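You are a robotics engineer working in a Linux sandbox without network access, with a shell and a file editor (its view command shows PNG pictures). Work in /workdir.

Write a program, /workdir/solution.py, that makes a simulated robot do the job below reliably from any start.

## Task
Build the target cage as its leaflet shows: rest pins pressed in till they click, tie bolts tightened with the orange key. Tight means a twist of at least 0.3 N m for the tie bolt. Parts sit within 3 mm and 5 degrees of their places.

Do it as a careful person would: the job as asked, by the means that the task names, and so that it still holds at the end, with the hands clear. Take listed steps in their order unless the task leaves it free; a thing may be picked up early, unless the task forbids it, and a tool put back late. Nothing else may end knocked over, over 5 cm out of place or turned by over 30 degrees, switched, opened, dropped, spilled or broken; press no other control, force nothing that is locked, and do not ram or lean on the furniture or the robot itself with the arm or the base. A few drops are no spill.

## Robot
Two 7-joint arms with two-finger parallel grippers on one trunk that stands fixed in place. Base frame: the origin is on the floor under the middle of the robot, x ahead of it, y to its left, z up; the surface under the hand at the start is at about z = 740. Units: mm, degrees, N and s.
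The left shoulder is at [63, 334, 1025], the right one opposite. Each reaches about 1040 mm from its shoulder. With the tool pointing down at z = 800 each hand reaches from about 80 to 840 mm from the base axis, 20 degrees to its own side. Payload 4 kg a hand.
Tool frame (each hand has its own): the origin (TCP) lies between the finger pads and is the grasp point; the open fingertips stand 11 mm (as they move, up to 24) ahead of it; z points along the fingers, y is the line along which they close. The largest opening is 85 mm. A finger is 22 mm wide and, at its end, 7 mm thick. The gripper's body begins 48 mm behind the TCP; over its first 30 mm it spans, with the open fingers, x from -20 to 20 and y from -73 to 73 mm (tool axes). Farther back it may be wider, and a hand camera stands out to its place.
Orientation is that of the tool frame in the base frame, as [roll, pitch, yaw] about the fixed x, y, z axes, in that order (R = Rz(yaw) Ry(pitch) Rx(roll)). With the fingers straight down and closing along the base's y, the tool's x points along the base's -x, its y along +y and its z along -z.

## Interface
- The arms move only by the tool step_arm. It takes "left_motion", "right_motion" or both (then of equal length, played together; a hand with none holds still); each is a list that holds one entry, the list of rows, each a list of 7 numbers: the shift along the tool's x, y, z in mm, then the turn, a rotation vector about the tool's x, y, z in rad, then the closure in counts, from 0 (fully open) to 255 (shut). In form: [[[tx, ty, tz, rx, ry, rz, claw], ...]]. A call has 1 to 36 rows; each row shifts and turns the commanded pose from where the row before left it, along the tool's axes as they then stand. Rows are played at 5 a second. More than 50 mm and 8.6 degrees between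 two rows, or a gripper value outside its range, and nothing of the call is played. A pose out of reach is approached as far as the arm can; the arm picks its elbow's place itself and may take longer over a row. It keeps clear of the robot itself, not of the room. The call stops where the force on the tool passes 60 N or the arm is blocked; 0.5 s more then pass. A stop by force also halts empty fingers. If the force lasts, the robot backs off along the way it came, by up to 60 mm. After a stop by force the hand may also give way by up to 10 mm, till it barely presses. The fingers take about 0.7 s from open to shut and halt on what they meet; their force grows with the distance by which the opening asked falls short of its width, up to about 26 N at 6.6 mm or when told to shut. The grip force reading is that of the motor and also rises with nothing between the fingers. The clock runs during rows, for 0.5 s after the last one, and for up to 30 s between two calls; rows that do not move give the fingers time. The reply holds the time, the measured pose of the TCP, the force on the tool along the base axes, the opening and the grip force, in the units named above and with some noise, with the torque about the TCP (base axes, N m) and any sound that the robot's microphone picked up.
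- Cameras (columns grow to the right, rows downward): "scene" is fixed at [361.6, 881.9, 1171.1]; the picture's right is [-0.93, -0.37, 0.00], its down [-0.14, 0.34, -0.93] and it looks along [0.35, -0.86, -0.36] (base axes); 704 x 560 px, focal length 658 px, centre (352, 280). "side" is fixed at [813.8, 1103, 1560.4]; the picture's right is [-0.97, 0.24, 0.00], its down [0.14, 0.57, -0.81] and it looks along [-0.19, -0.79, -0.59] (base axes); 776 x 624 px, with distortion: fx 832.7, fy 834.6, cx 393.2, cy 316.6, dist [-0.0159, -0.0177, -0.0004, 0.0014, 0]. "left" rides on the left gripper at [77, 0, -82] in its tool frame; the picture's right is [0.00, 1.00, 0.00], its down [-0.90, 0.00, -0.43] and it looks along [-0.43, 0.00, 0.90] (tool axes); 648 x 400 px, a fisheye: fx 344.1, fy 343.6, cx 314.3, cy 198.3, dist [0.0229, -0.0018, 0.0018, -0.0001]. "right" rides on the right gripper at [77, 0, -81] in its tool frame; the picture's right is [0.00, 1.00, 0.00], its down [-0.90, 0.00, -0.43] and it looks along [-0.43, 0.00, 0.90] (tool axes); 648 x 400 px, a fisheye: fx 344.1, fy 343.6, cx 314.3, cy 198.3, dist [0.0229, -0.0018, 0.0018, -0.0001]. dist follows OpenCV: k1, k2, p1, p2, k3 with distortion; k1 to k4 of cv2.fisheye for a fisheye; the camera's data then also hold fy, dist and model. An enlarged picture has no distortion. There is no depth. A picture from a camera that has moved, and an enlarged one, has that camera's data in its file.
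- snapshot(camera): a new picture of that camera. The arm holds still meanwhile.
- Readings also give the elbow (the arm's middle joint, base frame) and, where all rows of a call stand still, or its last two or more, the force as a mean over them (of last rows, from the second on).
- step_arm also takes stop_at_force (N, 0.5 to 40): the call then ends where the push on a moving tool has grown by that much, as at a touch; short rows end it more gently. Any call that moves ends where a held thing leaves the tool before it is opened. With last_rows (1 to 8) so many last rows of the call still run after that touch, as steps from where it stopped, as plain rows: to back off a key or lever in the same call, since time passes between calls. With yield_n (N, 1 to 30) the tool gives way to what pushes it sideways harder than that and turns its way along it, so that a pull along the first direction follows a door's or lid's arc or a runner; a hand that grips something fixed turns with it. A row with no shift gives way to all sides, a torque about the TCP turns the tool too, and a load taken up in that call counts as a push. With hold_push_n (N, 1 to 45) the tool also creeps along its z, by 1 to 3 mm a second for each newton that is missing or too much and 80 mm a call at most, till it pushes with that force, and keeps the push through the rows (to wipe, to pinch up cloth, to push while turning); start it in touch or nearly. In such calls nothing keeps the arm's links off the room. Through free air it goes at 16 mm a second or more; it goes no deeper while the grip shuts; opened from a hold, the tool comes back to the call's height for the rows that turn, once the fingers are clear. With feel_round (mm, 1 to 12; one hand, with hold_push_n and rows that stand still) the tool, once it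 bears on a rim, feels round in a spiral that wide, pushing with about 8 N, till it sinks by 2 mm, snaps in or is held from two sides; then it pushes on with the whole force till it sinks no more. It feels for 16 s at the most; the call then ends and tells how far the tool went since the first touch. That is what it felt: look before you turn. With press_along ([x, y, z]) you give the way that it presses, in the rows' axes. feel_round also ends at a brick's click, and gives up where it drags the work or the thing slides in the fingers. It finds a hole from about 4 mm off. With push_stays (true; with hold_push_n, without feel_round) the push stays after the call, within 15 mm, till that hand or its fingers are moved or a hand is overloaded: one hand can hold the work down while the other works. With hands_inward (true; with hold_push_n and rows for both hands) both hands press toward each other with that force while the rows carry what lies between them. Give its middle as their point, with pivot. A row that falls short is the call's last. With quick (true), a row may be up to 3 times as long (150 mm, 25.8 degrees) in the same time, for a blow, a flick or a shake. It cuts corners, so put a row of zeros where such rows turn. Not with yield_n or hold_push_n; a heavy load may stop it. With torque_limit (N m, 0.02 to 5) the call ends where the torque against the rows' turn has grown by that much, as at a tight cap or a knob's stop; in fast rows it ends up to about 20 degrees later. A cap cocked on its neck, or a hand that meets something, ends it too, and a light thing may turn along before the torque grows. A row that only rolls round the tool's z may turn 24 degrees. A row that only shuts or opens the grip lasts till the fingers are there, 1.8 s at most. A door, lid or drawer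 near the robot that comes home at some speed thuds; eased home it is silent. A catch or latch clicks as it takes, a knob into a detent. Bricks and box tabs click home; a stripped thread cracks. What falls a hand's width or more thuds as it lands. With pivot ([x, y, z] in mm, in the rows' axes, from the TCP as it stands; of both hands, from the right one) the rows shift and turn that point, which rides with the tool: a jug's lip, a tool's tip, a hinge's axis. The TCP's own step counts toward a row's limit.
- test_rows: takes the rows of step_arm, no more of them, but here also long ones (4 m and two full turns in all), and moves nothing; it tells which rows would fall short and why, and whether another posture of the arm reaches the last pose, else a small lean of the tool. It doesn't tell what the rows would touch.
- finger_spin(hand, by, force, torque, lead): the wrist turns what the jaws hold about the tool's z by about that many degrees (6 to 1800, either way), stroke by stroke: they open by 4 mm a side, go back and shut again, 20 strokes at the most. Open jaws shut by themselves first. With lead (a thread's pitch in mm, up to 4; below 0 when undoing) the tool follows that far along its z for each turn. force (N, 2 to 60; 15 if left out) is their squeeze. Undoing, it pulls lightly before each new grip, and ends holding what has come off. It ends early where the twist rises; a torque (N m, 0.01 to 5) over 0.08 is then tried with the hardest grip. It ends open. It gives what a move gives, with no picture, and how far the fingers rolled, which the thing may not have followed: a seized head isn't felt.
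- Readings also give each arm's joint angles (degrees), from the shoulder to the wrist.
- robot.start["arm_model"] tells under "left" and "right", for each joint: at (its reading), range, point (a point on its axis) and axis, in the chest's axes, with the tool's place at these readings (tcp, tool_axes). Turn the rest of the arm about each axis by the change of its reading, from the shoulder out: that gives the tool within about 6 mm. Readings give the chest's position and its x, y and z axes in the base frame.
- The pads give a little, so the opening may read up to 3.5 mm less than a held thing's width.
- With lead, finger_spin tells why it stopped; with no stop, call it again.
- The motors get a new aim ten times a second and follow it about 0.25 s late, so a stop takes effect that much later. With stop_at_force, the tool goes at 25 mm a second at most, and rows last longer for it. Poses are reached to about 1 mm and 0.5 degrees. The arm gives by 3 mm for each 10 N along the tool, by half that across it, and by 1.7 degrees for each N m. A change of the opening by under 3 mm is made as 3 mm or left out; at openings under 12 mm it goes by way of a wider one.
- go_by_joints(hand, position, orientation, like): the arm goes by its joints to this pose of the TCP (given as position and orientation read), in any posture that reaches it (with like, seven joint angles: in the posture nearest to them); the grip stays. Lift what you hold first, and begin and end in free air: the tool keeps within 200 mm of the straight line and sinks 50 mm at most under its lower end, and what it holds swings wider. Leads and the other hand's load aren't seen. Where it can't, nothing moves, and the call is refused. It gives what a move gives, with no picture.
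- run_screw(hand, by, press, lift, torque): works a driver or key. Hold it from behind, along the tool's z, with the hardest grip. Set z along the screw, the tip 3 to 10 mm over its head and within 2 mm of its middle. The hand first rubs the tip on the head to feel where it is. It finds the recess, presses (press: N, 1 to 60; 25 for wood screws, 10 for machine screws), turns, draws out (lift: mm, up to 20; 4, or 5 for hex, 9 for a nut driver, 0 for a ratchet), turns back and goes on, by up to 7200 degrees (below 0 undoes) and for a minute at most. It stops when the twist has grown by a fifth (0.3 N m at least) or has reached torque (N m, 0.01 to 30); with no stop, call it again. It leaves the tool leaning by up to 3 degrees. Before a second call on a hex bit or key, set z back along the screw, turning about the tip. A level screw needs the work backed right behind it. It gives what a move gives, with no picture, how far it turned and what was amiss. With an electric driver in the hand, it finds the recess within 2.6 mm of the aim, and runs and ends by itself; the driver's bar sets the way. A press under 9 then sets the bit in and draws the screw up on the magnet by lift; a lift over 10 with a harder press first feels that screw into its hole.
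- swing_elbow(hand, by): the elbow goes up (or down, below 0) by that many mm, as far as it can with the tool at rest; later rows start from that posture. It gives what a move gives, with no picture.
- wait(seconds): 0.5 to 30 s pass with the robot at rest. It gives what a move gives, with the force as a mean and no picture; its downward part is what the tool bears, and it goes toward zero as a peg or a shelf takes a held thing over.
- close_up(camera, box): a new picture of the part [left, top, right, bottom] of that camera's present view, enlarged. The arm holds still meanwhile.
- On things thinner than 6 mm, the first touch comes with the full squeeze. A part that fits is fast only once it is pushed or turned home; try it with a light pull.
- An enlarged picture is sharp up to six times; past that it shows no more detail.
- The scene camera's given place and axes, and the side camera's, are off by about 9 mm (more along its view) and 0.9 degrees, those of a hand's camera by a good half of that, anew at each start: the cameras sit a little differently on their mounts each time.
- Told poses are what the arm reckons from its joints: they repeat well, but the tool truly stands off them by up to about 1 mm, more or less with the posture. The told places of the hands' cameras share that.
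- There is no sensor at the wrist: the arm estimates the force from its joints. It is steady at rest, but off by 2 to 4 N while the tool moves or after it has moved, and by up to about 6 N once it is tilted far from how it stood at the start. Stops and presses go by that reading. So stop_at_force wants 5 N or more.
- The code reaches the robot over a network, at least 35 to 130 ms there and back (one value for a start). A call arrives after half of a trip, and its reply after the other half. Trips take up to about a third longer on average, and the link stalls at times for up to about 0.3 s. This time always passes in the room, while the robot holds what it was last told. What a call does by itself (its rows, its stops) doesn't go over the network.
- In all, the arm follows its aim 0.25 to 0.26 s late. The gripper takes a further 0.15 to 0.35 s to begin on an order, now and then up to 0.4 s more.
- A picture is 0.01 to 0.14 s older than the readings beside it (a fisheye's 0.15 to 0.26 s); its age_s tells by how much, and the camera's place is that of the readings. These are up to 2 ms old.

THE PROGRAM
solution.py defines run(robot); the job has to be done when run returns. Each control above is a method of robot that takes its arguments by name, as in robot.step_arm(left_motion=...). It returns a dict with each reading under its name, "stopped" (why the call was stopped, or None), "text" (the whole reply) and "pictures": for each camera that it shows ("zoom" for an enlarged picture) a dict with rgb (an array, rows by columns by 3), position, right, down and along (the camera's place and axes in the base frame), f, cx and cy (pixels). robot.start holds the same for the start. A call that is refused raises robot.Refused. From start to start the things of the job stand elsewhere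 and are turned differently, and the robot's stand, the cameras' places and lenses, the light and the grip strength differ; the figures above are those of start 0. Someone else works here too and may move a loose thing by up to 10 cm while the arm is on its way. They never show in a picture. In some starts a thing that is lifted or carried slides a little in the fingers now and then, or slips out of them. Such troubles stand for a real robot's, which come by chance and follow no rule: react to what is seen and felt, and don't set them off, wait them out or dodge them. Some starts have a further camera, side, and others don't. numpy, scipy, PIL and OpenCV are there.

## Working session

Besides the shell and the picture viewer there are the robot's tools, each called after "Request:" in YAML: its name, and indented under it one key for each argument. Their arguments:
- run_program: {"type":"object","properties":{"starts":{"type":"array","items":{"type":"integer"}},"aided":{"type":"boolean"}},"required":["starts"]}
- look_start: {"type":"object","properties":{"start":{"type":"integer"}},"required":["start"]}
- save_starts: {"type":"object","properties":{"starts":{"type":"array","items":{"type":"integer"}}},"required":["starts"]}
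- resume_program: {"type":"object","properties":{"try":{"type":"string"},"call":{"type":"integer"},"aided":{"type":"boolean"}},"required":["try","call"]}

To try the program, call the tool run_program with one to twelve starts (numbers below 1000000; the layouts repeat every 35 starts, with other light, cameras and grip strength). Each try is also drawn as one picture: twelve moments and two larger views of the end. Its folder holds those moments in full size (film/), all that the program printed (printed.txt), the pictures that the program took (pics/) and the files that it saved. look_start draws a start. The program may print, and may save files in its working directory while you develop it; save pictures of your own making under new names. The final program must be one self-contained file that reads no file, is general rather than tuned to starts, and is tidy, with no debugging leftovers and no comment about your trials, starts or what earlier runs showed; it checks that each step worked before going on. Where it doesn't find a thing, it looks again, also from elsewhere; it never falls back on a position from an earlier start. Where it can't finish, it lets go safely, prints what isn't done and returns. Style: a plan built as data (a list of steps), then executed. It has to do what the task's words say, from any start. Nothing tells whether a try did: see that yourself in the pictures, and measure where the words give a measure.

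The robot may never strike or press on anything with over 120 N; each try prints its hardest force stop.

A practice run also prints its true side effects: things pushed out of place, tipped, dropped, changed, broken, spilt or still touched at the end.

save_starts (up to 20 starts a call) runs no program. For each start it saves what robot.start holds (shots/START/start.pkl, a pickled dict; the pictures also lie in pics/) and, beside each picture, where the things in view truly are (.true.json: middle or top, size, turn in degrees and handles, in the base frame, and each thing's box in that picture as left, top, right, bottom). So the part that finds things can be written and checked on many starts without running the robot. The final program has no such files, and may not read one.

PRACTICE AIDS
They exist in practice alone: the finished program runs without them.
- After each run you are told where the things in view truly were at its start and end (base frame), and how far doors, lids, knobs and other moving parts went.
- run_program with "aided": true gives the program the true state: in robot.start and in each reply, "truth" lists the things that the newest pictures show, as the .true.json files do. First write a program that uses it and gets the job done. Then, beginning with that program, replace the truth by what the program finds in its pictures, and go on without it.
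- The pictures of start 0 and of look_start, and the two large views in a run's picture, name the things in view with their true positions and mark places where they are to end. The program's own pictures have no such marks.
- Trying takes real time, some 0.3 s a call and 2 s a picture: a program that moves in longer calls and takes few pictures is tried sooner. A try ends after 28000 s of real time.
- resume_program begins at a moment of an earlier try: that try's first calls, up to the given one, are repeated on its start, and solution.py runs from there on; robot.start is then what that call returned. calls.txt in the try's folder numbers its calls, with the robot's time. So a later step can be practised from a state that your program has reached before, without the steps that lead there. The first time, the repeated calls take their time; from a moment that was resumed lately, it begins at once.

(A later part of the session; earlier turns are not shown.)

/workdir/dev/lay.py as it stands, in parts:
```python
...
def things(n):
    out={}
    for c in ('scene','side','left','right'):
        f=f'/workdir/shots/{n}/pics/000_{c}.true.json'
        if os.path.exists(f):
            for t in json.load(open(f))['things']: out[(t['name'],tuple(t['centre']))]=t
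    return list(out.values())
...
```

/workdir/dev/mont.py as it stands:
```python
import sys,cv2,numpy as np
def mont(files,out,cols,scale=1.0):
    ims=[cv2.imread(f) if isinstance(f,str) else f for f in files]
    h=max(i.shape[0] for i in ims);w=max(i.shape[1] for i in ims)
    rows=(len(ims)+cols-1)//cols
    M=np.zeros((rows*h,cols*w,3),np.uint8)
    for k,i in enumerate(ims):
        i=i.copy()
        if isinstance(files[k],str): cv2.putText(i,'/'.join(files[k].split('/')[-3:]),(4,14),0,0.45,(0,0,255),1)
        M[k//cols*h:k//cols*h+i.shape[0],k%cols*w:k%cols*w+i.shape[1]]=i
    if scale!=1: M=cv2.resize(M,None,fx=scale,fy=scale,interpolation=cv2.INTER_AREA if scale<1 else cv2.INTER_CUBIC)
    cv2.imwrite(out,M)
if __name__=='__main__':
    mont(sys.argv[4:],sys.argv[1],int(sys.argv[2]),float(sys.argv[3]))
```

```bash
cd /workdir && cat src/h_moves.py src/i_looking.py
```

```text
# ---------------------------------------------------------------- choosing how to take and put a part

TILTS = np.arange(-35.0, 66, 5)
ROOM_COSTS = (np.inf, 1.5, 0.3, 0.0)
TAKE_PLAY, RELEASE_PLAY = 12, 9


@dataclass
class Hold:
    """A way to take a part: the grip, which way round the hand is, and its tilt."""
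    grip: Grip
    way: float
    tilt: float

    def tool(self, kind, T):
        """The tool's pose for a part at T: the pads as deep as its floor allows. None if that is too little."""
        point = carry(T, self.grip.point)
        headroom = self.grip.headroom or point[2] - carry(T, kind.shape.hull)[:, 2].min() - 2.0
        cos, sin = np.cos(np.radians(self.tilt)), np.sin(np.radians(self.tilt))
        side = 11 - (11 - np.clip(1.5 * headroom / (cos + abs(sin)), 5, 11)) * min(1.0, abs(self.tilt) / 15)
        depth = min(11.0, (headroom - side * abs(sin)) / cos)
        pads = pose((np.sign(sin) * (side - 11), 0, finger_tip(self.grip.width) - depth))
        heading = azimuth(T[:3, :3] @ self.grip.across) + self.way
        return tool_pose(point, heading, self.tilt) @ inverse(pads) if depth > 2.2 else None

    def held(self, T, tool):
        """The part's pose in the tool frame, once the pads have squared it."""
        local = inverse(tool) @ T
        across, point = local[:3, :3] @ self.grip.across, carry(local, self.grip.point)
        squaring = twisted(np.eye(4), np.r_[0, 0, 0, np.cross(across, (0, np.sign(across[1]), 0))])
        return pose(point) @ squaring @ inverse(pose(point)) @ local


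@dataclass
class Move:
    cost: float
    arm: Arm
    thing: Thing
    hold: Hold
    take: np.ndarray
    holder: Thing       # where it goes: as with a Thing
    local: np.ndarray
    put: np.ndarray


def ways_to_take(kind, T):
    """(hold, tool pose, pose in the hand) for a part at T."""
    for grip in kind.grips:
        slack = 0.14 if len(kind.likenesses) > 12 else 0.28
        if abs(T[2, :3] @ grip.across) < slack and grip.leans[0] <= off_plumb(T) <= grip.leans[1]:
            for way, tilt in itertools.product((90, -90), TILTS):
                hold = Hold(grip, way, tilt)
                tool = hold.tool(kind, T)
                if tool is not None:
                    held = hold.held(T, tool)
                    x, _, z = carry(held, kind.shape.skin(7.0)).T
                    if np.all(z > np.maximum(-72, -22 - 0.8 * np.maximum(np.abs(x) - 25, 0))):
                        yield hold, tool, held


def room_cost(relief, tool, width, play):
    hand = hand_shape(round(width + play), round(width))
    if relief.gap(carry(tool, hand.hull), 0) < 0.8:
        return np.inf
    return ROOM_COSTS[relief.room(carry(tool, hand.skin(7.0)))]


def posture_costs(arm, tools, lift):
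    """Strain and awkwardness of tool poses from which the hand has to rise by lift."""
    tilt = np.degrees(np.arcsin(np.clip(tools[..., 2, 0], -1, 1)))
    fit = (np.abs(tools[..., 2, 1]) < 0.3) & (tools[..., 2, 2] < -0.3) & (tilt > -40)
    lifted = tools.copy()
    lifted[..., 2, 3] += lift
    costs = np.full(fit.shape, np.inf)
    costs[fit] = np.maximum(arm.strain(tools[fit]), arm.strain(lifted[fit])) + ((tilt[fit] - 12) / 55) ** 2
    return costs + 0.25 * (np.abs(tilt - 39) < 12)


def entry_depth(relief, kind, T):
    """How far above T a part first meets what it sits in or on."""
    return max(0.0, -float(relief.gap(carry(T, kind.shape.skin(3.0)), 0)))


def moves(bench, arms, thing, places, without=(), more=()):
    """Ways, the best first, for the (arm, cost) pairs to bring the thing to one of the (holder, local pose) places."""
    kind, ways = thing.kind, list(ways_to_take(thing.kind, thing.pose))
    others = Relief(bench.table, [other for other in bench.loose() if other is not thing and other not in without])
    goals = [local if holder is None else holder.pose @ local for holder, local in places]
    free = [k for k, goal in enumerate(goals) if others.gap(carry(raised(goal, 3), kind.shape.skin(7.0)), 0) > 0]
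    if not ways or not free:
        return
    relief = bench.relief([thing, *without], more)
    takes, helds = (np.array([way[k] for way in ways]) for k in (1, 2))
    puts = np.array([goals[k] for k in free])[:, None] @ np.linalg.inv(helds)
    lifts = [entry_depth(relief, kind, T) + 45 for T in (thing.pose, goals[free[0]])]
    awkward = np.array([way[0].grip.cost for way in ways])
    bounds = np.array([cost + awkward + posture_costs(arm, takes, lifts[0]) + posture_costs(arm, puts, lifts[1])
                       for arm, cost in arms])
    known, queue = {}, []

    def room(tool, width, play):
        key = tool.round(1).tobytes(), width, play
        if key not in known:
            known[key] = room_cost(relief, tool, width, play)
        return known[key]

    for flat in np.argsort(bounds, axis=None)[:np.isfinite(bounds).sum()]:
        a, g, w = np.unravel_index(flat, bounds.shape)
        while queue and queue[0][0] <= bounds[a, g, w]:
            yield heapq.heappop(queue)[2]
        hold = ways[w][0]
        cost = bounds[a, g, w] + room(takes[w], hold.grip.width, TAKE_PLAY)
        if np.isfinite(cost):
            cost += room(puts[g, w], hold.grip.width, RELEASE_PLAY)
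        if np.isfinite(cost):
            heapq.heappush(queue, (cost, flat, Move(cost, arms[a][0], thing, hold, takes[w], *places[free[g]], puts[g, w])))
    yield from (entry[2] for entry in sorted(queue))


def can_take(arms, thing, relief, most):
    """Whether some arm can take the thing, with a room cost of at most this."""
    ways = list(ways_to_take(thing.kind, thing.pose))
    if not ways:
        return False
    takes = np.array([way[1] for way in ways])
    costs = np.min([posture_costs(arm, takes, 45) for arm, _ in arms], 0)
    return any(room_cost(relief, takes[k], ways[k][0].grip.width, TAKE_PLAY) <= most
               for k in np.argsort(costs)[:np.isfinite(costs).sum()])


def places_at(holder, kind, local, spins=None):
    return [(holder, local @ likeness) for likeness in spins or kind.likenesses]


def free_holes(bench, kind):
    """Places in the rack or the stand where a part of this kind can wait."""
    spins = [spin @ flip for spin in turns("z", range(0, 360, 30)) for flip in turns("x", (0, 180))] if kind is POST else None
    return [place for holder in bench.all(RACK) + bench.all(STAND) for other, local in holder.kind.holes
            if other is kind and bench.occupant(holder, local) is None for place in places_at(holder, kind, local, spins)]


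def free_spots(bench, thing, count=30):
    """Places on the table or the stand, between the fixtures and away from the plate, where the thing can lie for a while."""
    kind, plate = thing.kind, bench.the(PLATE)
    border = ConvexHull(np.vstack(bench.ground)[:, :2]).equations
    relief = bench.relief([thing])
    rests = [attitude @ likeness for attitude in kind.attitudes if round(lean(attitude)) % 90 == 0
             for likeness in kind.likenesses]
    rest = kind.resting(max(rests, key=lambda T: T[2, :3] @ thing.pose[2, :3]), 0)
    outline = carry(rest, kind.shape.skin(7.0)) * (1, 1, 0)
    grid = plate.pose[:2, 3] + np.mgrid[-400:401:20, -400:401:20].reshape(2, -1).T
    grid = grid[(grid @ border[:, :2].T + border[:, 2]).max(1) < -15]
    options = []
    for yaw in range(0, 180, 15):
        points = carry(turn("z", yaw), outline[:: max(1, len(outline) // 60)]) + np.c_[grid, np.zeros(len(grid))][:, None]
        floor = relief.height(points, 0).min(1)
        to_plate = np.maximum(np.abs(carry(inverse(plate.pose), points)[..., :2]) - (100, 55), 0)
        to_plate = np.linalg.norm(to_plate, axis=-1).min(1)
        on_table = (points[..., :2] @ border[:, :2].T + border[:, 2]).max((1, 2)) < 0
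        clear = sum(relief.height(points + 14 * level(angle), 2).max(1) < floor + 1 for angle in range(0, 360, 45))
        usable = on_table & (relief.height(points, 2).max(1) < floor + 1) & (floor < bench.table + 13) & (to_plate > 50)
        costs = (8 - clear) / 3 - np.minimum(to_plate, 110) / 40 + np.linalg.norm(grid - thing.pose[:2, 3], axis=1) / 400
        options += [(costs[k], upright((*grid[k], floor[k]), yaw)) for k in np.flatnonzero(usable)]
    chosen = []
    for _, T in sorted(options, key=lambda option: option[0]):
        if len(chosen) < count and all(distance(T, S) > 45 or abs(wrap(yaw_of(T) - yaw_of(S), 180)) > 20 for S in chosen):
            chosen.append(T)
    return [(None, T @ half @ rest) for T in chosen for half in turns("z", (0, 180))]


# ---------------------------------------------------------------- moving about and looking

# Spots to look at, from the plate's middle (outward, left), with the hand's turn from outward and its tilt.
SURVEY = [(-170, -130, 0, 25), (-20, -190, -45, 25), (30, -20, 0, 50), (-20, -20, 70, 45), (-130, 30, 55, 20),
          (-190, 190, 0, 25), (-10, 130, -70, 45), (110, 230, 0, 45), (-10, 260, 45, 25), (-100, 90, -50, 15)]
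WIDER_SURVEY = [(160, 300, 25, 55), (-120, 300, -60, 35), (60, 140, 30, 35), (-250, 60, 0, 10), (-200, -220, 50, 35),
                (60, -250, 10, 50), (90, 20, -45, 40), (-60, 420, 0, 35), (170, 420, -20, 50), (-80, -330, -20, 30)]
CLOSE_SIGHTS = [((-85, -65, -45, -25), (20, 30, 10)), ((0, 15, -15), (50, 40)), ((85, 65, 45, 25), (20, 30, 10))]


class Lookout:
    """Moves the arms through free air and keeps the bench up to date with what their cameras show."""

    def __init__(self, robot):
        self.robot, self.bench = robot, Bench()
        self.arms = [Arm(robot, "right"), Arm(robot, "left")]
        self.usable, self.active, self.outward = self.arms, None, 0.0

    def relief(self, without=()):
        """With room for the things that are still to be found."""
        lacking = any(self.bench.missing(kind) for kind in (RACK, LEAFLET, *PARTS))
        unseen = Thing(UNSEEN, self.bench_frame())
        return self.bench.relief(without, [unseen] * lacking)

    def bench_frame(self):
        return upright((*self.bench.the(PLATE).pose[:2, 3], self.bench.table), self.outward)

    def way_to(self, arm, goal, opening, start=None):
        points = hand_points(max(opening, arm.opening), min(opening, arm.opening))
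        if arm.load:
            points = np.vstack([points, carry(arm.held, arm.load.kind.shape.skin(7.0))])
        way = route(arm, arm.aim if start is None else start, goal, self.relief([arm.load]), points)
        return way and way[1]

    def travel(self, arm, goal, opening=None):
        """Goes there over all things, with the other arm out of the way; False if the arm can't."""
        if self.active is not arm:
            self.park(next(other for other in self.arms if other is not arm))
            self.active = arm
        way = self.way_to(arm, goal, arm.opening if opening is None else opening)
        if not way or not arm.can_follow(way):
            return False
        if not arm.glide(way, opening):
            raise Trouble(f"the {arm.name} arm did not get through: {arm.reading['stopped'] or 'it fell short'}")
        return True

    def park(self, arm):
        if distance(arm.aim, arm.rest) > 5:
            way = self.way_to(arm, arm.rest, arm.opening)
            if not (way and arm.can_follow(way) and arm.glide(way)):
                self.unwind(arm)

    def unwind(self, arm):
        """Back to the resting pose by the joints, from high up."""
        arm.glide(between(arm.aim, raised(arm.aim, max(5.0, self.bench.table + 330 - arm.aim[2, 3]))))
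        arm.swing_to(arm.rest)

    def watch(self, arms, point, turns, tilts, span, points=None, screens=()):
        """(arm, view) of the point by the first of the arms that gets to see it; None if none does."""
        for arm in arms:
            for goal in itertools.islice(vantages(arm, point, turns, tilts, span, self.relief(), screens), 5):
                if self.travel(arm, goal, WIDE_OPEN):
                    return arm, arm.look(points)
        return None

    def watch_spots(self, spots):
        """(arm, view) for each spot that can be seen; the arm that is out goes first."""
        points = [carry(self.bench_frame(), (x, y, 20)) for x, y, _, _ in spots]
        orders = [sorted(self.usable, key=lambda arm: np.linalg.norm(point - arm.shoulder) + arm.side * (60 - y))
                  for point, (_, y, _, _) in zip(points, spots)]
        seen = []
        for arms, point, (_, _, by, tilt) in sorted(zip(orders, points, spots), key=lambda job: job[0][0] is not self.active):
            seen.append(self.watch(arms, point, (by, 0.7 * by, 0.4 * by), (tilt, tilt + 10, tilt + 20), 320))
        return [sight for sight in seen if sight]

    def find_plate(self):
        """Roughly, from the pictures at the start, else from where the arms can look."""
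        def views():
            pictures = self.robot.start["pictures"]
            yield from (View(pictures[name]) for name in ("right", "left", "side", "scene") if name in pictures)
            for arm, heading in itertools.product(self.arms, (0, -40, 40)):
                arm.glide(between(arm.aim, tool_pose(arm.shoulder + level(heading) * 430 + UP * 90, heading, 20)))
                yield arm.look()

        for view in views():
            T = find_fixture(self.bench, PLATE, [view], (600, 0), 700, range(0, 360, 5), slack=5)
            if T is not None:
                self.bench.add(PLATE, T)
                self.outward = float(azimuth(T[:3, 3]))
                self.usable = [arm for arm in self.arms if np.linalg.norm((T[:3, 3] - arm.shoulder)[:2]) < 900]
                return
        raise Trouble("the base plate is not to be seen")

    def sight_plate(self, arm, view):
        """Notes where the view shows the plate, for the seating of the arm's camera."""
        plate = self.bench.the(PLATE)
        T = find_fixture(self.bench, PLATE, [view], plate.pose[:2, 3], 240, yaw_of(plate.pose) + np.arange(-24, 25, 4), slack=4)
        if T is not None:
            fit = fit_shape(PLATE.shape, T, [view], spread(6, 10, 1, 3), 6.0, self.bench.screens([plate]))
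            if fit.merit > 0.8 and fit.count > 200:
                arm.sightings.append((view.tool @ arm.told_mount, view, inverse(view.pose) @ fit.pose))

    def seat_cameras(self, sights):
        """Works out how the cameras sit from all their views of the plate, and makes the arms agree on its place."""
        plate, agreed = self.bench.the(PLATE), None
        for arm in self.usable:
            latest = [told @ seen for told, _, seen in arm.sightings]
            arm.sightings = [s for s, T in zip(arm.sightings, latest) if distance(T, latest[-1]) < 30]
            if len(arm.sightings) > 1:
                correction, T = seat_camera(arm.sightings, PLATE.shape, spread(30, 30, 0.3, 10))
                arm.mount = arm.told_mount @ correction
                agreed = T if agreed is None or distance(agreed, T) > 8 else agreed
                arm.shift_frame(agreed[:3, 3] - T[:3, 3] - arm.offset)
                if DEBUG: DEBUG("seat", arm, correction, T)
        if agreed is not None:
            plate.pose = upright(agreed[:3, 3], yaw_of(agreed))
            self.bench.table = agreed[2, 3] - PLATE_THICKNESS
        for arm, view in sights:
            arm.place_view(view)

    def survey(self):
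        """Finds all things, and how the cameras sit on the hands."""
        self.find_plate()
        sights = self.watch_spots(SURVEY)
        for arm, view in sights:
            self.sight_plate(arm, view)
        self.seat_cameras(sights)
        self.search([view for _, view in sights], [WIDER_SURVEY[k:k + 3] for k in range(0, len(WIDER_SURVEY), 3)])
        plate = self.bench.the(PLATE)
        for arm in sorted(self.usable, key=lambda arm: arm is not self.active):
            for turns, tilts in CLOSE_SIGHTS:
                sight = self.watch([arm], plate.pose[:3, 3], turns, tilts, 185, carry(plate.pose, PLATE.shape.hull))
                if sight:
                    self.sight_plate(*sight)
        self.seat_cameras([])
        self.usable = [arm for arm in self.usable if len(arm.sightings) > 2]
        if not self.usable:
            raise Trouble("no camera gets a good view of the plate")
        self.bench.ground = [carry(thing.pose, thing.kind.shape.hull) for thing in self.bench.things
                             if thing.kind in (PLATE, RACK, STAND, LONG_BAR, SHORT_BAR)]

    def lacking(self):
        return [kind.name for kind in (RACK, LEAFLET, *PARTS) if self.bench.missing(kind)]

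    def search(self, views, rounds):
        """Goes over the views, and then over more and more spots, till nothing is missing."""
        review(self.bench, views, self.outward, False)
        for spots in [[], *rounds]:
            if self.lacking():
                views = views + [view for _, view in self.watch_spots(spots)]
                review(self.bench, views, self.outward, True)
        if self.lacking():
            raise Trouble("not to be found: " + ", ".join(self.lacking()))

    def look_again(self, point):
        """After a surprise: looks round the point, and farther if anything is missing then."""
        arms = sorted(self.usable, key=lambda arm: arm is not self.active)
        point = np.array([*point[:2], self.bench.table + 25])
        sights = [self.watch(arms, point, (by, 0.6 * by, 0.3 * by), (tilt, tilt + 12, tilt + 24), 280)
                  for by, tilt in ((-65, 35), (0, 45), (0, 10), (65, 35))]
        rounds = [SURVEY[:5], SURVEY[5:], WIDER_SURVEY[:5], WIDER_SURVEY[5:]]
        self.search([view for _, view in filter(None, sights)], rounds)
```

```bash
cd /workdir && cat dev/hook.py dev/e8.py dev/rep.py dev/tools.py dev/lay.py; ls runs; ls runs/015_start24 runs/015_start24/pics | head -80
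```

```text
import pickle as _pk, time as _tm
_T0=_tm.time()
def _f(a,n=1): return np.round(np.asarray(a,float),n).tolist()
def say(*a): print(f'[{_tm.time()-_T0:4.0f}|{_tm.process_time():4.0f}]',*a,flush=True)
def _dbg(k,*a):
    if k=='seat':
        arm,c,T=a; say('seat',arm.name,len(arm.sightings),_f(c[:3,3]),_f(np.degrees(twist_between(np.eye(4),c)[3:]),2),'plate',_f(T[:3,3]),_f(yaw_of(T)),_f(lean(T),2),'off',_f(arm.offset))
DEBUG=_dbg
_VIEWS=[]
_look=Arm.look
def look(self,points=None):
    v=_look(self,points); _VIEWS.append((self.name,v.tool,v.opening,points is not None)); v.n=len(_VIEWS)-1; return v
Arm.look=look
_review=review
def review(bench,views,outward,thorough):
    _review(bench,views,outward,thorough); say('review',len(views),thorough,{k.name:bench.missing(k) for k in (RACK,LEAFLET,STAND,*PARTS) if bench.missing(k)})
def dump(b,name):
    T=b.bench.things
    _pk.dump(dict(table=b.bench.table,outward=b.outward,things=[(t.kind.name,t.local,T.index(t.holder) if t.holder else None) for t in T],views=_VIEWS,arms={a.name:dict(mount=a.mount,offset=a.offset,told=a.told_mount) for a in b.arms},usable=[a.name for a in b.usable]),open(name,'wb'))
def run(robot):
    b=Lookout(robot)
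    try: b.survey()
    except Trouble as t: say('TROUBLE',t)
    dump(b,'bench.pkl'); say('end',b.active.reading['t'],len(_VIEWS))
from tools import *
import lay
load(globals(),'y')
import json,types,time
from PIL import Image
def pic(f):
    d=json.load(open(f[:-4]+'.json')); d['rgb']=np.array(Image.open(f).convert('RGB')); return d
KINDS={k.name:k for k in (PLATE,RACK,STAND,LEAFLET,*PARTS)}
class Run:
    def __init__(s,d,name='bench.pkl'):
        s.d=glob.glob(f'/workdir/runs/{d}*')[0]; s.n=int(s.d.split('start')[1]); s.D=pk(s.d+'/'+name)
        s.files=[f for f in sorted(glob.glob(s.d+'/pics/*.png'),key=lambda f:int(os.path.basename(f).split('_')[0])) if not os.path.basename(f).startswith('000')]
        st=pk(f'/workdir/shots/{s.n%35}/start.pkl'); s.L=Lookout(types.SimpleNamespace(start=st)); s.arms={a.name:a for a in s.L.arms}
        for a in s.L.arms: d=s.D['arms'][a.name]; a.mount,a.offset,a.told_mount=d['mount'],d['offset'],d['told']
        s.L.outward=s.D['outward']; s.L.usable=[s.arms[n] for n in s.D['usable']]; s.b=s.L.bench; s.b.table=s.D['table']
        for k,T,h in s.D['things']: s.b.add(KINDS[k],T)
        for t,(k,T,h) in zip(s.b.things,s.D['things']): t.holder=None if h is None else s.b.things[h]
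    def view(s,k):
        name,tool,op,_=s.D['views'][k]; v=View(pic(s.files[k])); v.tool,v.opening,v.arm=tool,op,s.arms[name]; return v.arm.place_view(v)
import glob,pickle,sys,os
import numpy as np, cv2
sys.path.insert(0,'/workdir/dev')
from mont import mont
np.set_printoptions(precision=2,suppress=True,linewidth=170)
def load(g,upto='z'):
    src=''.join(open(f).read() for f in sorted(glob.glob('/workdir/src/*.py')) if os.path.basename(f)[0]<=upto)
    open('/tmp/_all.py','w').write(src)
    exec(compile(src,'/tmp/_all.py','exec'),g)
    g.update(overlay=lambda *a,**k:overlay(g,*a,**k),groups=lambda *a,**k:groups(g,*a,**k))
def pk(f): return pickle.load(open(f,'rb'))
def overlay(g,view,items,screens=(),scale=1,im=None):
    if im is None:
        im=np.ascontiguousarray(view.rgb[...,::-1].astype(np.uint8))
        if scale!=1: im=cv2.resize(im,None,fx=scale,fy=scale,interpolation=cv2.INTER_CUBIC)
    for shape,T in items:
        idx=g['visible_edges'](shape,T,view,[*screens,*view.screens])
        if len(idx)<1: continue
        m=g['match_edges'](shape,T,view,idx,.6); e,_=g['misfit'](shape,T,m)
        uv=(view.project(g['carry'](T,shape.point[idx]))+.5)*scale-.5
        for p,ok in zip(uv,m.found&(abs(e)<max(.3,1.2*m.pixel))):
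            cv2.circle(im,(int(p[0]*16),int(p[1]*16)),18,(0,255,0) if ok else (0,0,255),-1,cv2.LINE_AA,4)
    return im
def groups(g,shape,T,view,reach=.8,screens=()):
    idx=g['visible_edges'](shape,T,view,screens); m=g['match_edges'](shape,T,view,idx,reach); e,_=g['misfit'](shape,T,m)
    out={}
    for k in np.unique(shape.group[idx]):
        s=(shape.group[idx]==k)&m.found
        if s.sum()>3: out[int(k)]=(round(float(-np.median(e[s])),2),int(s.sum()))
    return out
from tools import *
load(globals(),'c')
import json
def things(n):
    out={}
    for c in ('scene','side','left','right'):
        f=f'/workdir/shots/{n}/pics/000_{c}.true.json'
        if os.path.exists(f):
            for t in json.load(open(f))['things']: out[(t['name'],tuple(t['centre']))]=t
    return list(out.values())
if __name__=='__main__':
    ims=[]
    for n in range(35):
        im=np.full((300,330,3),255,np.uint8); sc=0.28
        px=lambda p:(int(165-p[1]*sc-(30 if n in(12,34) else -15)),int(290-p[0]*sc))
        for t in things(n):
            c=np.array(t['centre']); s=t['size']
            if 'post' in t['name']:
                cv2.circle(im,px(c),4,(0,0,0) if t['tilt']<5 and c[2]<772 else (0,0,255) if t['tilt']>80 else (255,0,0),-1)
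            elif 'bolt' in t['name']: cv2.circle(im,px(c),3,(0,160,0),-1)
            else:
                P=carry(upright(c,t['yaw']),np.c_[rectangle(s[0]/2,s[1]/2),np.zeros(4)])
                cv2.polylines(im,[np.array([px(p) for p in P])],True,(100,100,100),1)
        for y in (334,-334): cv2.circle(im,px((63,y)),4,(255,0,255),-1); cv2.circle(im,px((63,y)),int(690*sc),(255,200,255),1)
        cv2.putText(im,str(n),(5,20),0,.7,(0,0,255),2); cv2.rectangle(im,(0,0),(329,299),(0,0,0),1); ims.append(im)
    mont(ims,'/workdir/v/a.png',7,0.8)
003_start0
004_start0
005_start0
005_start7
005_start8
006_start7
007_start7
008_start7
009_start7
010_start7
011_start42
011_start7
012_start42
013_start42
014_start0
014_start10
014_start12
014_start13
014_start17
014_start2
014_start24
014_start26
014_start28
014_start33
014_start34
014_start5
015_start24
runs/015_start24:
bench.pkl
calls.txt
film
film.png
pics
printed.txt
solution.py

runs/015_start24/pics:
000_left.json
000_left.png
000_right.json
000_right.png
000_scene.json
000_scene.png
000_side.json
000_side.png
007_right.json
007_right.png
010_right.json
010_right.png
014_right.json
014_right.png
017_right.json
017_right.png
023_left.json
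023_left.png
027_left.json
027_left.png
030_left.json
030_left.png
034_left.json
034_left.png
037_left.json
037_left.png
041_left.json
041_left.png
045_left.json
045_left.png
049_left.json
049_left.png
052_left.json
052_left.png
056_left.json
056_left.png
062_right.json
062_right.png
065_right.json
065_right.png
069_right.json
069_right.png
075_left.json
075_left.png
078_left.json
078_left.png
084_right.json
084_right.png
```

View /workdir/start0/pics/000_side.png

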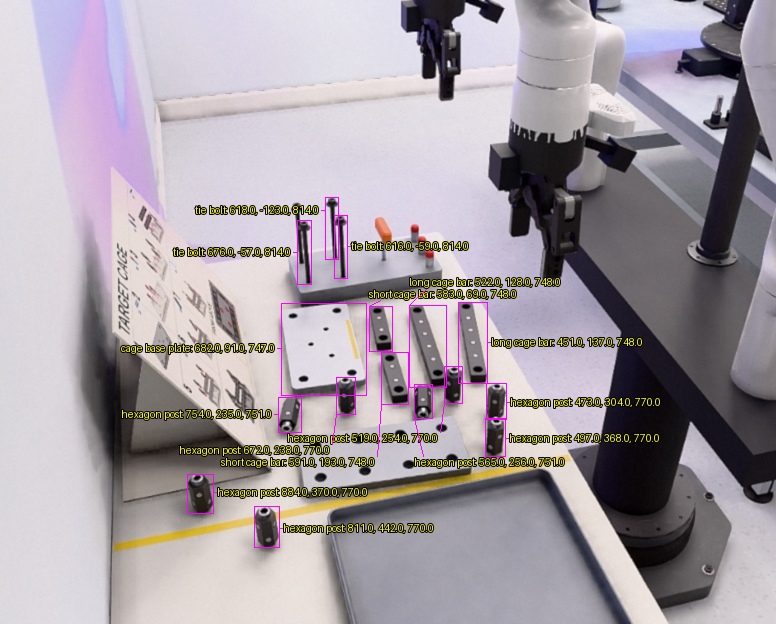

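```bash
cd /workdir && cat runs/015_start24/printed.txt | head -40; cat dev/e7.py | head -70; python3 -c "
import sys; sys.path.insert(0,'dev')
import lay
for t in lay.things(24): print(t)
" | cut -c1-220 | head -8
```

```text
[  79|   6] seat right 2 [7.4, -1.3, -0.2] [0.01, 0.36, -0.05] plate [711.7, 53.7, 749.7] -89.6 0.01 off [0.0, 0.0, 0.0]
[  79|   6] seat left 3 [2.1, -1.6, -3.0] [0.05, 0.04, -0.04] plate [710.3, 54.4, 754.3] -89.1 0.05 off [1.4, -0.7, -4.6]
[  98|  25] review 10 False {'rack': 1, 'key': 1, 'rest pin': 3, 'tie bolt': 4, 'post': 2}
[ 151|  78] review 10 True {'rack': 1, 'key': 1, 'rest pin': 3, 'tie bolt': 3, 'post': 2}
[ 255| 129] review 13 True {'rack': 1, 'key': 1, 'rest pin': 3, 'tie bolt': 3}
[ 348| 167] review 16 True {'rest pin': 1, 'tie bolt': 3}
[ 425| 204] review 19 True {'rest pin': 1, 'tie bolt': 2}
[ 479| 225] review 20 True {'tie bolt': 2}
[ 479| 225] TROUBLE not to be found: tie bolt
[ 479| 225] end 218.4 20

import pickle,time
PLATE_PATTERN=[(GREY,14,[circle(7)+h for h in CORNER_HOLES]),(GREY,14,[circle(3.5)+h for h in PIN_HOLES]),(WARM,14,[rectangle(50,2)+(0,-49)])]
def run(robot):
    bench=Bench(); arms=[Arm(robot,n) for n in ('right','left')]; t0=time.time(); LOG=[]
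    for c in ('right','left','side','scene'):
        if c not in robot.start['pictures']: continue
        v=View(robot.start['pictures'][c]); sc,T=Chart([v],(600,0),700,cell=3).peaks(PLATE_PATTERN,740,range(0,360,5),1)[0]
        f=fit_shape(PLATE.shape,raised(T,14),[v],spread(5,10,1,3),5)
        if f.support>.6: break
    print(c,round(f.support,2),f.pose[:3,3].round(1),round(time.time()-t0,1))
    plate=bench.add(PLATE,upright((*f.pose[:2,3],754),yaw_of(f.pose))); bench.table=740.
    out=azimuth(plate.pose[:3,3]); F=upright((*plate.pose[:2,3],740),out); bench.add(UNSEEN,F); relief=bench.relief()
    def go(arm,goals):
        for goal in itertools.islice(goals,6):
            r=route(arm,arm.aim,goal,relief,hand_points(85))
            if r and arm.can_follow(r[1]):
                ok=arm.glide(r[1])
                if not ok: print('glide failed',arm.reading['stopped'],twist_between(goal,arm.tool).round(2))
                return ok
            print('no route' if not r else 'cannot follow',goal[:3,3].round(),tool_angles(goal).round())
        print('none')
    V0=View.__init__
    def init(self,picture,camera=None,screens=()):
        V0(self,picture,camera,screens); self.picture=picture
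    View.__init__=init
    def keep(arm,view,tag): LOG.append(dict(arm=arm.name,tag=tag,picture=view.picture,tool=view.screens[0][1]@np.eye(4),offset=arm.offset,read={k:v for k,v in arm.reading.items() if k.startswith(arm.name)}))
    go(arms[1],[arms[1].rest])
    for arm in arms:
        if np.linalg.norm((plate.pose[:3,3]-arm.shoulder)[:2])>900: continue
        views=[];guesses=[]
        for turns,tilts in (((-80,-60,-40),(25,15,35)),((0,15,-15),(55,48)),((80,60,40),(25,15,35)),((30,10,-10),(0,10,20)),((-30,-10),(35,25))):
            if not go(arm,vantages(arm,plate.pose[:3,3],turns,tilts,300,relief)): continue
            v=arm.look(plate.kind.shape.hull@plate.pose[:3,:3].T*1.15+plate.pose[:3,3]); keep(arm,v,'cal')
            sc,T=Chart([v],plate.pose[:2,3],130).peaks(PLATE_PATTERN,740,yaw_of(plate.pose)+np.arange(-8,9,2),1)[0]
            f=fit_shape(PLATE.shape,raised(T,14),[v],spread(5,10,1,3),4)
            if f.support>.6: views.append(v); guesses.append(f.pose)
            else: print('bad',f.support)
            keep(arm,arm.look(),'wide')
        corr,P,dbt=seat_camera(views,PLATE.shape,guesses,spread(30,30,.15,10))
        print(arm.name,'corr',corr[:3,3].round(1),np.degrees(twist_between(np.eye(4),corr)[3:]).round(2),'plate',P[:3,3].round(2),round(yaw_of(P),2),round(lean(P),2),'doubt',round(dbt,2),arm.reading['t'])
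        plate.pose=upright(P[:3,3],yaw_of(P))
        spots=[(-170,-170),(20,-220)] if arm.name=='right' else [(-180,120),(-100,260),(120,280)]
        if arm.name=='right' and np.linalg.norm((plate.pose[:3,3]-arms[1].shoulder)[:2])>900: spots+=[(-180,120),(-100,260),(120,280)]
        for sp in spots:
            if go(arm,vantages(arm,carry(F,(*sp,20)),(0,-25,25),(25,35,45,55),330,relief)): keep(arm,arm.look(),'wide')
        go(arm,[arm.rest])
    pickle.dump(LOG,open('log.pkl','wb')); print('end',arm.reading['t'],round(time.time()-t0))
{'name': 'cage base plate', 'centre': [711.0, 55.0, 747.0], 'size': [200.0, 110.0, 14.0], 'yaw': -89.0, 'tilt': 0, 'foot_top_z': [740.0, 754.0], 'box': [344, 259, 478, 324]}
{'name': 'hexagon post', 'centre': [622.0, 187.0, 770.0], 'size': [25.0, 22.0, 59.0], 'yaw': -6.0, 'tilt': 0, 'foot_top_z': [740.0, 799.0], 'box': [493, 235, 524, 268]}
{'name': 'hexagon post', 'centre': [690.0, 188.0, 770.0], 'size': [25.0, 22.0, 59.0], 'yaw': -179.0, 'tilt': 0, 'foot_top_z': [740.0, 799.0], 'box': [482, 271, 511, 305]}
{'name': 'hexagon post', 'centre': [529.0, 335.0, 770.0], 'size': [25.0, 22.0, 59.0], 'yaw': 134.0, 'tilt': 0, 'foot_top_z': [740.0, 799.0], 'box': [585, 180, 614, 207]}
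{'name': 'hexagon post', 'centre': [846.0, 358.0, 770.0], 'size': [25.0, 22.0, 59.0], 'yaw': 135.0, 'tilt': 0, 'foot_top_z': [740.0, 799.0], 'box': [531, 325, 559, 358]}
{'name': 'hexagon post', 'centre': [842.0, 258.0, 751.0], 'size': [25.0, 22.0, 59.0], 'yaw': -72.0, 'tilt': 90, 'foot_top_z': [735.0, 767.0], 'box': [492, 327, 508, 354]}
{'name': 'hexagon post', 'centre': [817.0, -28.0, 770.0], 'size': [25.0, 22.0, 59.0], 'yaw': 16.0, 'tilt': 0, 'foot_top_z': [740.0, 799.0], 'box': [344, 336, 362, 368]}
{'name': 'hexagon post', 'centre': [756.0, 180.0, 756.0], 'size': [25.0, 22.0, 59.0], 'yaw': -1.0, 'tilt': 77, 'foot_top_z': [738.0, 773.0], 'box': [464, 303, 494, 323]}
```

```bash
cd /workdir && for r in 009_start7 011_start7 011_start42 012_start42 013_start42; do echo "== $r"; grep -i -E "screw|turned|roll|Mz" runs/$r/printed.txt | cut -c1-420 | head -14; done; cat dev/e6.py; cat dev/e5.py
```

```text
== 009_start7
== 011_start7
t: 111.8 | right_position: [532.1, -118.0, 982.9] | right_orientation: [179.4, 0.9, -121.0] | right_force: [-0.7, -0.3, 7.2] | right_mean force: [-0.75, -0.31, 6.17] | right_torque: [-0.01, -0.08, 0.1] | right_grip_width: 15.5 | right_finger_force: 43.8 | right_joint angles: [-9.6, 67.3, -102.8, 75.1, 69.9, 106.2, 167.9] | right_elbow: [438.0, -407.0, 1192.7] | turned: 0.0 | stopped: the bit has found no recess
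t: 167.3 | right_position: [530.6, -118.6, 980.8] | right_orientation: [-179.8, 0.3, -112.9] | right_force: [1.8, -1.1, -0.5] | right_torque: [0.12, 0.28, -0.07] | right_grip_width: 15.5 | right_finger_force: 43.5 | right_joint angles: [24.5, 30.7, 0.9, 77.2, -0.5, 71.8, -136.6] | right_elbow: [258.0, -246.0, 1387.0] | turned: 744.0
== 011_start42
t: 124.0 | right_position: [531.1, -118.2, 980.2] | right_orientation: [-179.9, -0.2, -161.1] | right_force: [0.1, -1.9, -0.9] | right_torque: [0.4, 0.1, 0.05] | right_grip_width: 15.6 | right_finger_force: 24.1 | right_joint angles: [39.5, 32.4, 26.4, 77.1, -14.2, 74.1, -173.8] | right_elbow: [238.8, -189.9, 1379.0] | turned: 471.0
t: 151.2 | right_position: [530.8, -118.2, 973.3] | right_orientation: [-179.6, 0.0, -0.3] | right_force: [0.6, -1.2, 0.3] | right_torque: [0.4, 0.28, 0.18] | right_grip_width: 15.9 | right_finger_force: 24.1 | right_joint angles: [1.2, 37.3, -41.3, 76.7, 24.2, 74.6, -43.1] | right_elbow: [312.0, -331.9, 1362.0] | turned: 441.0 | stopped: the grip bears no more twist
== 012_start42
== 013_start42
turned: 441.0
start [530.8, -117.9, 973.4] [-179.7, -0.1, -0.3] Mz 0.18 sd 0.00 [ 0.1 -1.4 -0.2] w 15.9 23.6 None
press [530.7, -117.9, 973.3] [-179.7, -0.2, -0.3] Mz 0.18 sd 0.00 [-0.  -1.9  3.1] w 15.6 23.7 None
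+3 [530.5, -117.7, 973.3] [-179.8, -0.2, -3.0] Mz 0.18 sd 0.00 [ 0.2 -1.5  3.8] w 15.6 23.8 None
+6 [529.9, -117.1, 973.1] [-179.9, -0.5, -5.5] Mz 0.48 sd 0.01 [-0.6 -1.7  4.4] w 15.9 23.6 None
+9 [529.4, -115.5, 972.9] [-179.2, -0.3, -8.7] Mz 0.40 sd 0.00 [-0.7  0.9  3.6] w 15.9 24.1 None
+12 [530.1, -114.7, 973.4] [-179.3, -0.1, -11.7] Mz 0.33 sd 0.00 [-3.   1.6  3.3] w 15.9 23.7 None
+15 [530.4, -115.2, 973.0] [-179.0, 0.0, -14.4] Mz 0.35 sd 0.01 [-1.6  0.9  4.3] w 15.9 24.6 None
+18 [530.2, -114.5, 972.8] [-179.0, -0.3, -17.6] Mz 0.35 sd 0.00 [-0.6  3.4  2.6] w 16.5 23.7 None
+21 [530.5, -114.3, 972.7] [-178.9, -0.4, -20.5] Mz 0.43 sd 0.01 [-0.7  3.   3.2] w 16.5 24.0 None
+24 [530.4, -114.5, 972.5] [-178.8, -0.4, -23.5] Mz 0.31 sd 0.00 [-0.   3.5  3.4] w 16.5 23.9 None
+27 [531.0, -114.7, 972.6] [-178.9, -0.2, -26.7] Mz 0.41 sd 0.00 [-1.1  2.5  1.6] w 16.5 23.6 None
+30 [530.9, -114.0, 972.7] [-179.0, -0.3, -29.3] Mz 0.38 sd 0.00 [-0.2  4.1  1.5] w 16.5 24.1 None
+33 [531.1, -113.3, 972.4] [-178.8, -0.2, -32.4] Mz 0.54 sd 0.01 [0.2 4.3 3.4] w 16.5 23.6 None
def run(robot):
    a=A(robot); h='right'; a.claw[h]=255
    print(robot.start['text'])
    def meas(tag,n=8):
        M=[];F=[]
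        for k in range(n):
            a.last=L=robot.wait(seconds=0.5); M.append(L['right_torque'][2]); F.append(L['right_mean force'])
        print(tag,L['right_position'],L['right_orientation'],'Mz %.2f sd %.2f'%(np.mean(M),np.std(M)),np.mean(F,0).round(1),'w',L['right_grip_width'],L['right_finger_force'],L.get('heard'))
    def roll(d,dz=0):
        a.last=L=robot.step_arm(right_motion=[[[0,0,dz/2,0,0,np.radians(d/2),255]]*2])
        if L['stopped'] or L.get('heard'): print(L['stopped'],L.get('heard'))
    meas('start'); a.hand(h,'u0',(0,0,60),150)
    roll(0,2.5); meas('press')
    for k in range(16):
        roll(3); meas(f'+{3*k+3}',5)
        if k%4==3: a.hand(h,f'u{k+1}',(0,0,60),150)
    for k in range(6): roll(-6); meas(f'-{6*k+6}',5)
    a.hand(h,'u20',(0,0,60),150)
    roll(0,-14); meas('out'); a.hand(h,'u21',(0,0,90),50)
    a.aim[h]=a.tool(h); a.line(h,a.aim[h]@pose((-25,0,0)),hold=2); a.zoomat(h,np.array([531,-118,886.]),40,'u22')
def run(robot):
    a=A(robot); h='right'; a.claw[h]=255
    C=np.array([531.1,-118.2,0]); TOP=889.3+90.7
    def at(hd,z,d=(0,0,0)): return tool_pose(C+UP*z+d,hd)
    def stroke(hd0,hd1,z,d=(0,0,0),tag='',step=8,**kw):
        n=int(np.ceil(abs(hd1-hd0)/step)); rows=[];Tk=a.aim[h]
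        for k in range(1,n+1):
            Tn=at(hd0+(hd1-hd0)*k/n,z,d); D=inverse(Tk)@Tn; rows.append([*D[:3,3],*Rotation.from_matrix(D[:3,:3]).as_rotvec(),255]); Tk=Tn
        rows+=[[0,0,0,0,0,0,255]]*3
        t0=a.last['t']; a.last=L=robot.step_arm(right_motion=[rows],**kw)
        print(tag,L['right_position'],'hd',L['right_orientation'],'F',L.get('right_mean force'),'M',L['right_torque'],'w',L['right_grip_width'],L['right_finger_force'],'q7',L['right_joint angles'][6],L['stopped'],L.get('heard'),round(L['t']-t0,1))
        a.aim[h]=a.tool(h) if L['stopped'] else Tk
        return L
    a.line(h,at(60,TOP+6),hold=2,tag='hover'); stroke(60,140,TOP+6,tag='wind')
    for d in ((0,0,0),(0.7,0,0),(0,1.2,0),(-1.7,0,0)):
        a.line(h,at(140,TOP+4,d),hold=2,tag='over'); a.line(h,at(140,TOP-3,d),step=3,hold=2,tag=f'press {d}')
        for k in range(3): stroke(140-25*k,115-25*k,TOP-3,d,tag=' turn')
        a.line(h,at(65,TOP-7,d),step=3,hold=2,tag=' deeper')
        a.line(h,at(65,TOP+6,d),hold=1,tag=' out'); stroke(65,140,TOP+6,step=24,quick=True,tag=' back')
    for k in range(5):
        z=TOP-4-0.7*k
        a.line(h,at(140,z),step=4,hold=2,tag='press'); stroke(140,70,z,tag='in'); a.line(h,at(70,z-2.5),step=3,hold=2,tag=' deeper')
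        L=stroke(70,-100,z-3,tag='run',torque_limit=0.15)
        if L['stopped']: break
        a.line(h,at(-100,TOP+6),hold=1,tag=' out'); stroke(-100,140,TOP+6,step=24,quick=True,tag=' back')
    hd=a.last['right_orientation'][2]; stroke(hd,hd+12,z-3,tag='relax'); hd+=12
    for k in range(14): stroke(hd,hd-4,z-3,tag='tight'); hd-=4
    a.hand(h,'t1',(0,0,60),140)
    for k in range(5): stroke(hd,hd+6,z-3,tag='relax'); hd+=6
    a.line(h,at(hd,TOP+6),hold=1,tag=' out'); a.hand(h,'t2',(0,0,60),140)
```

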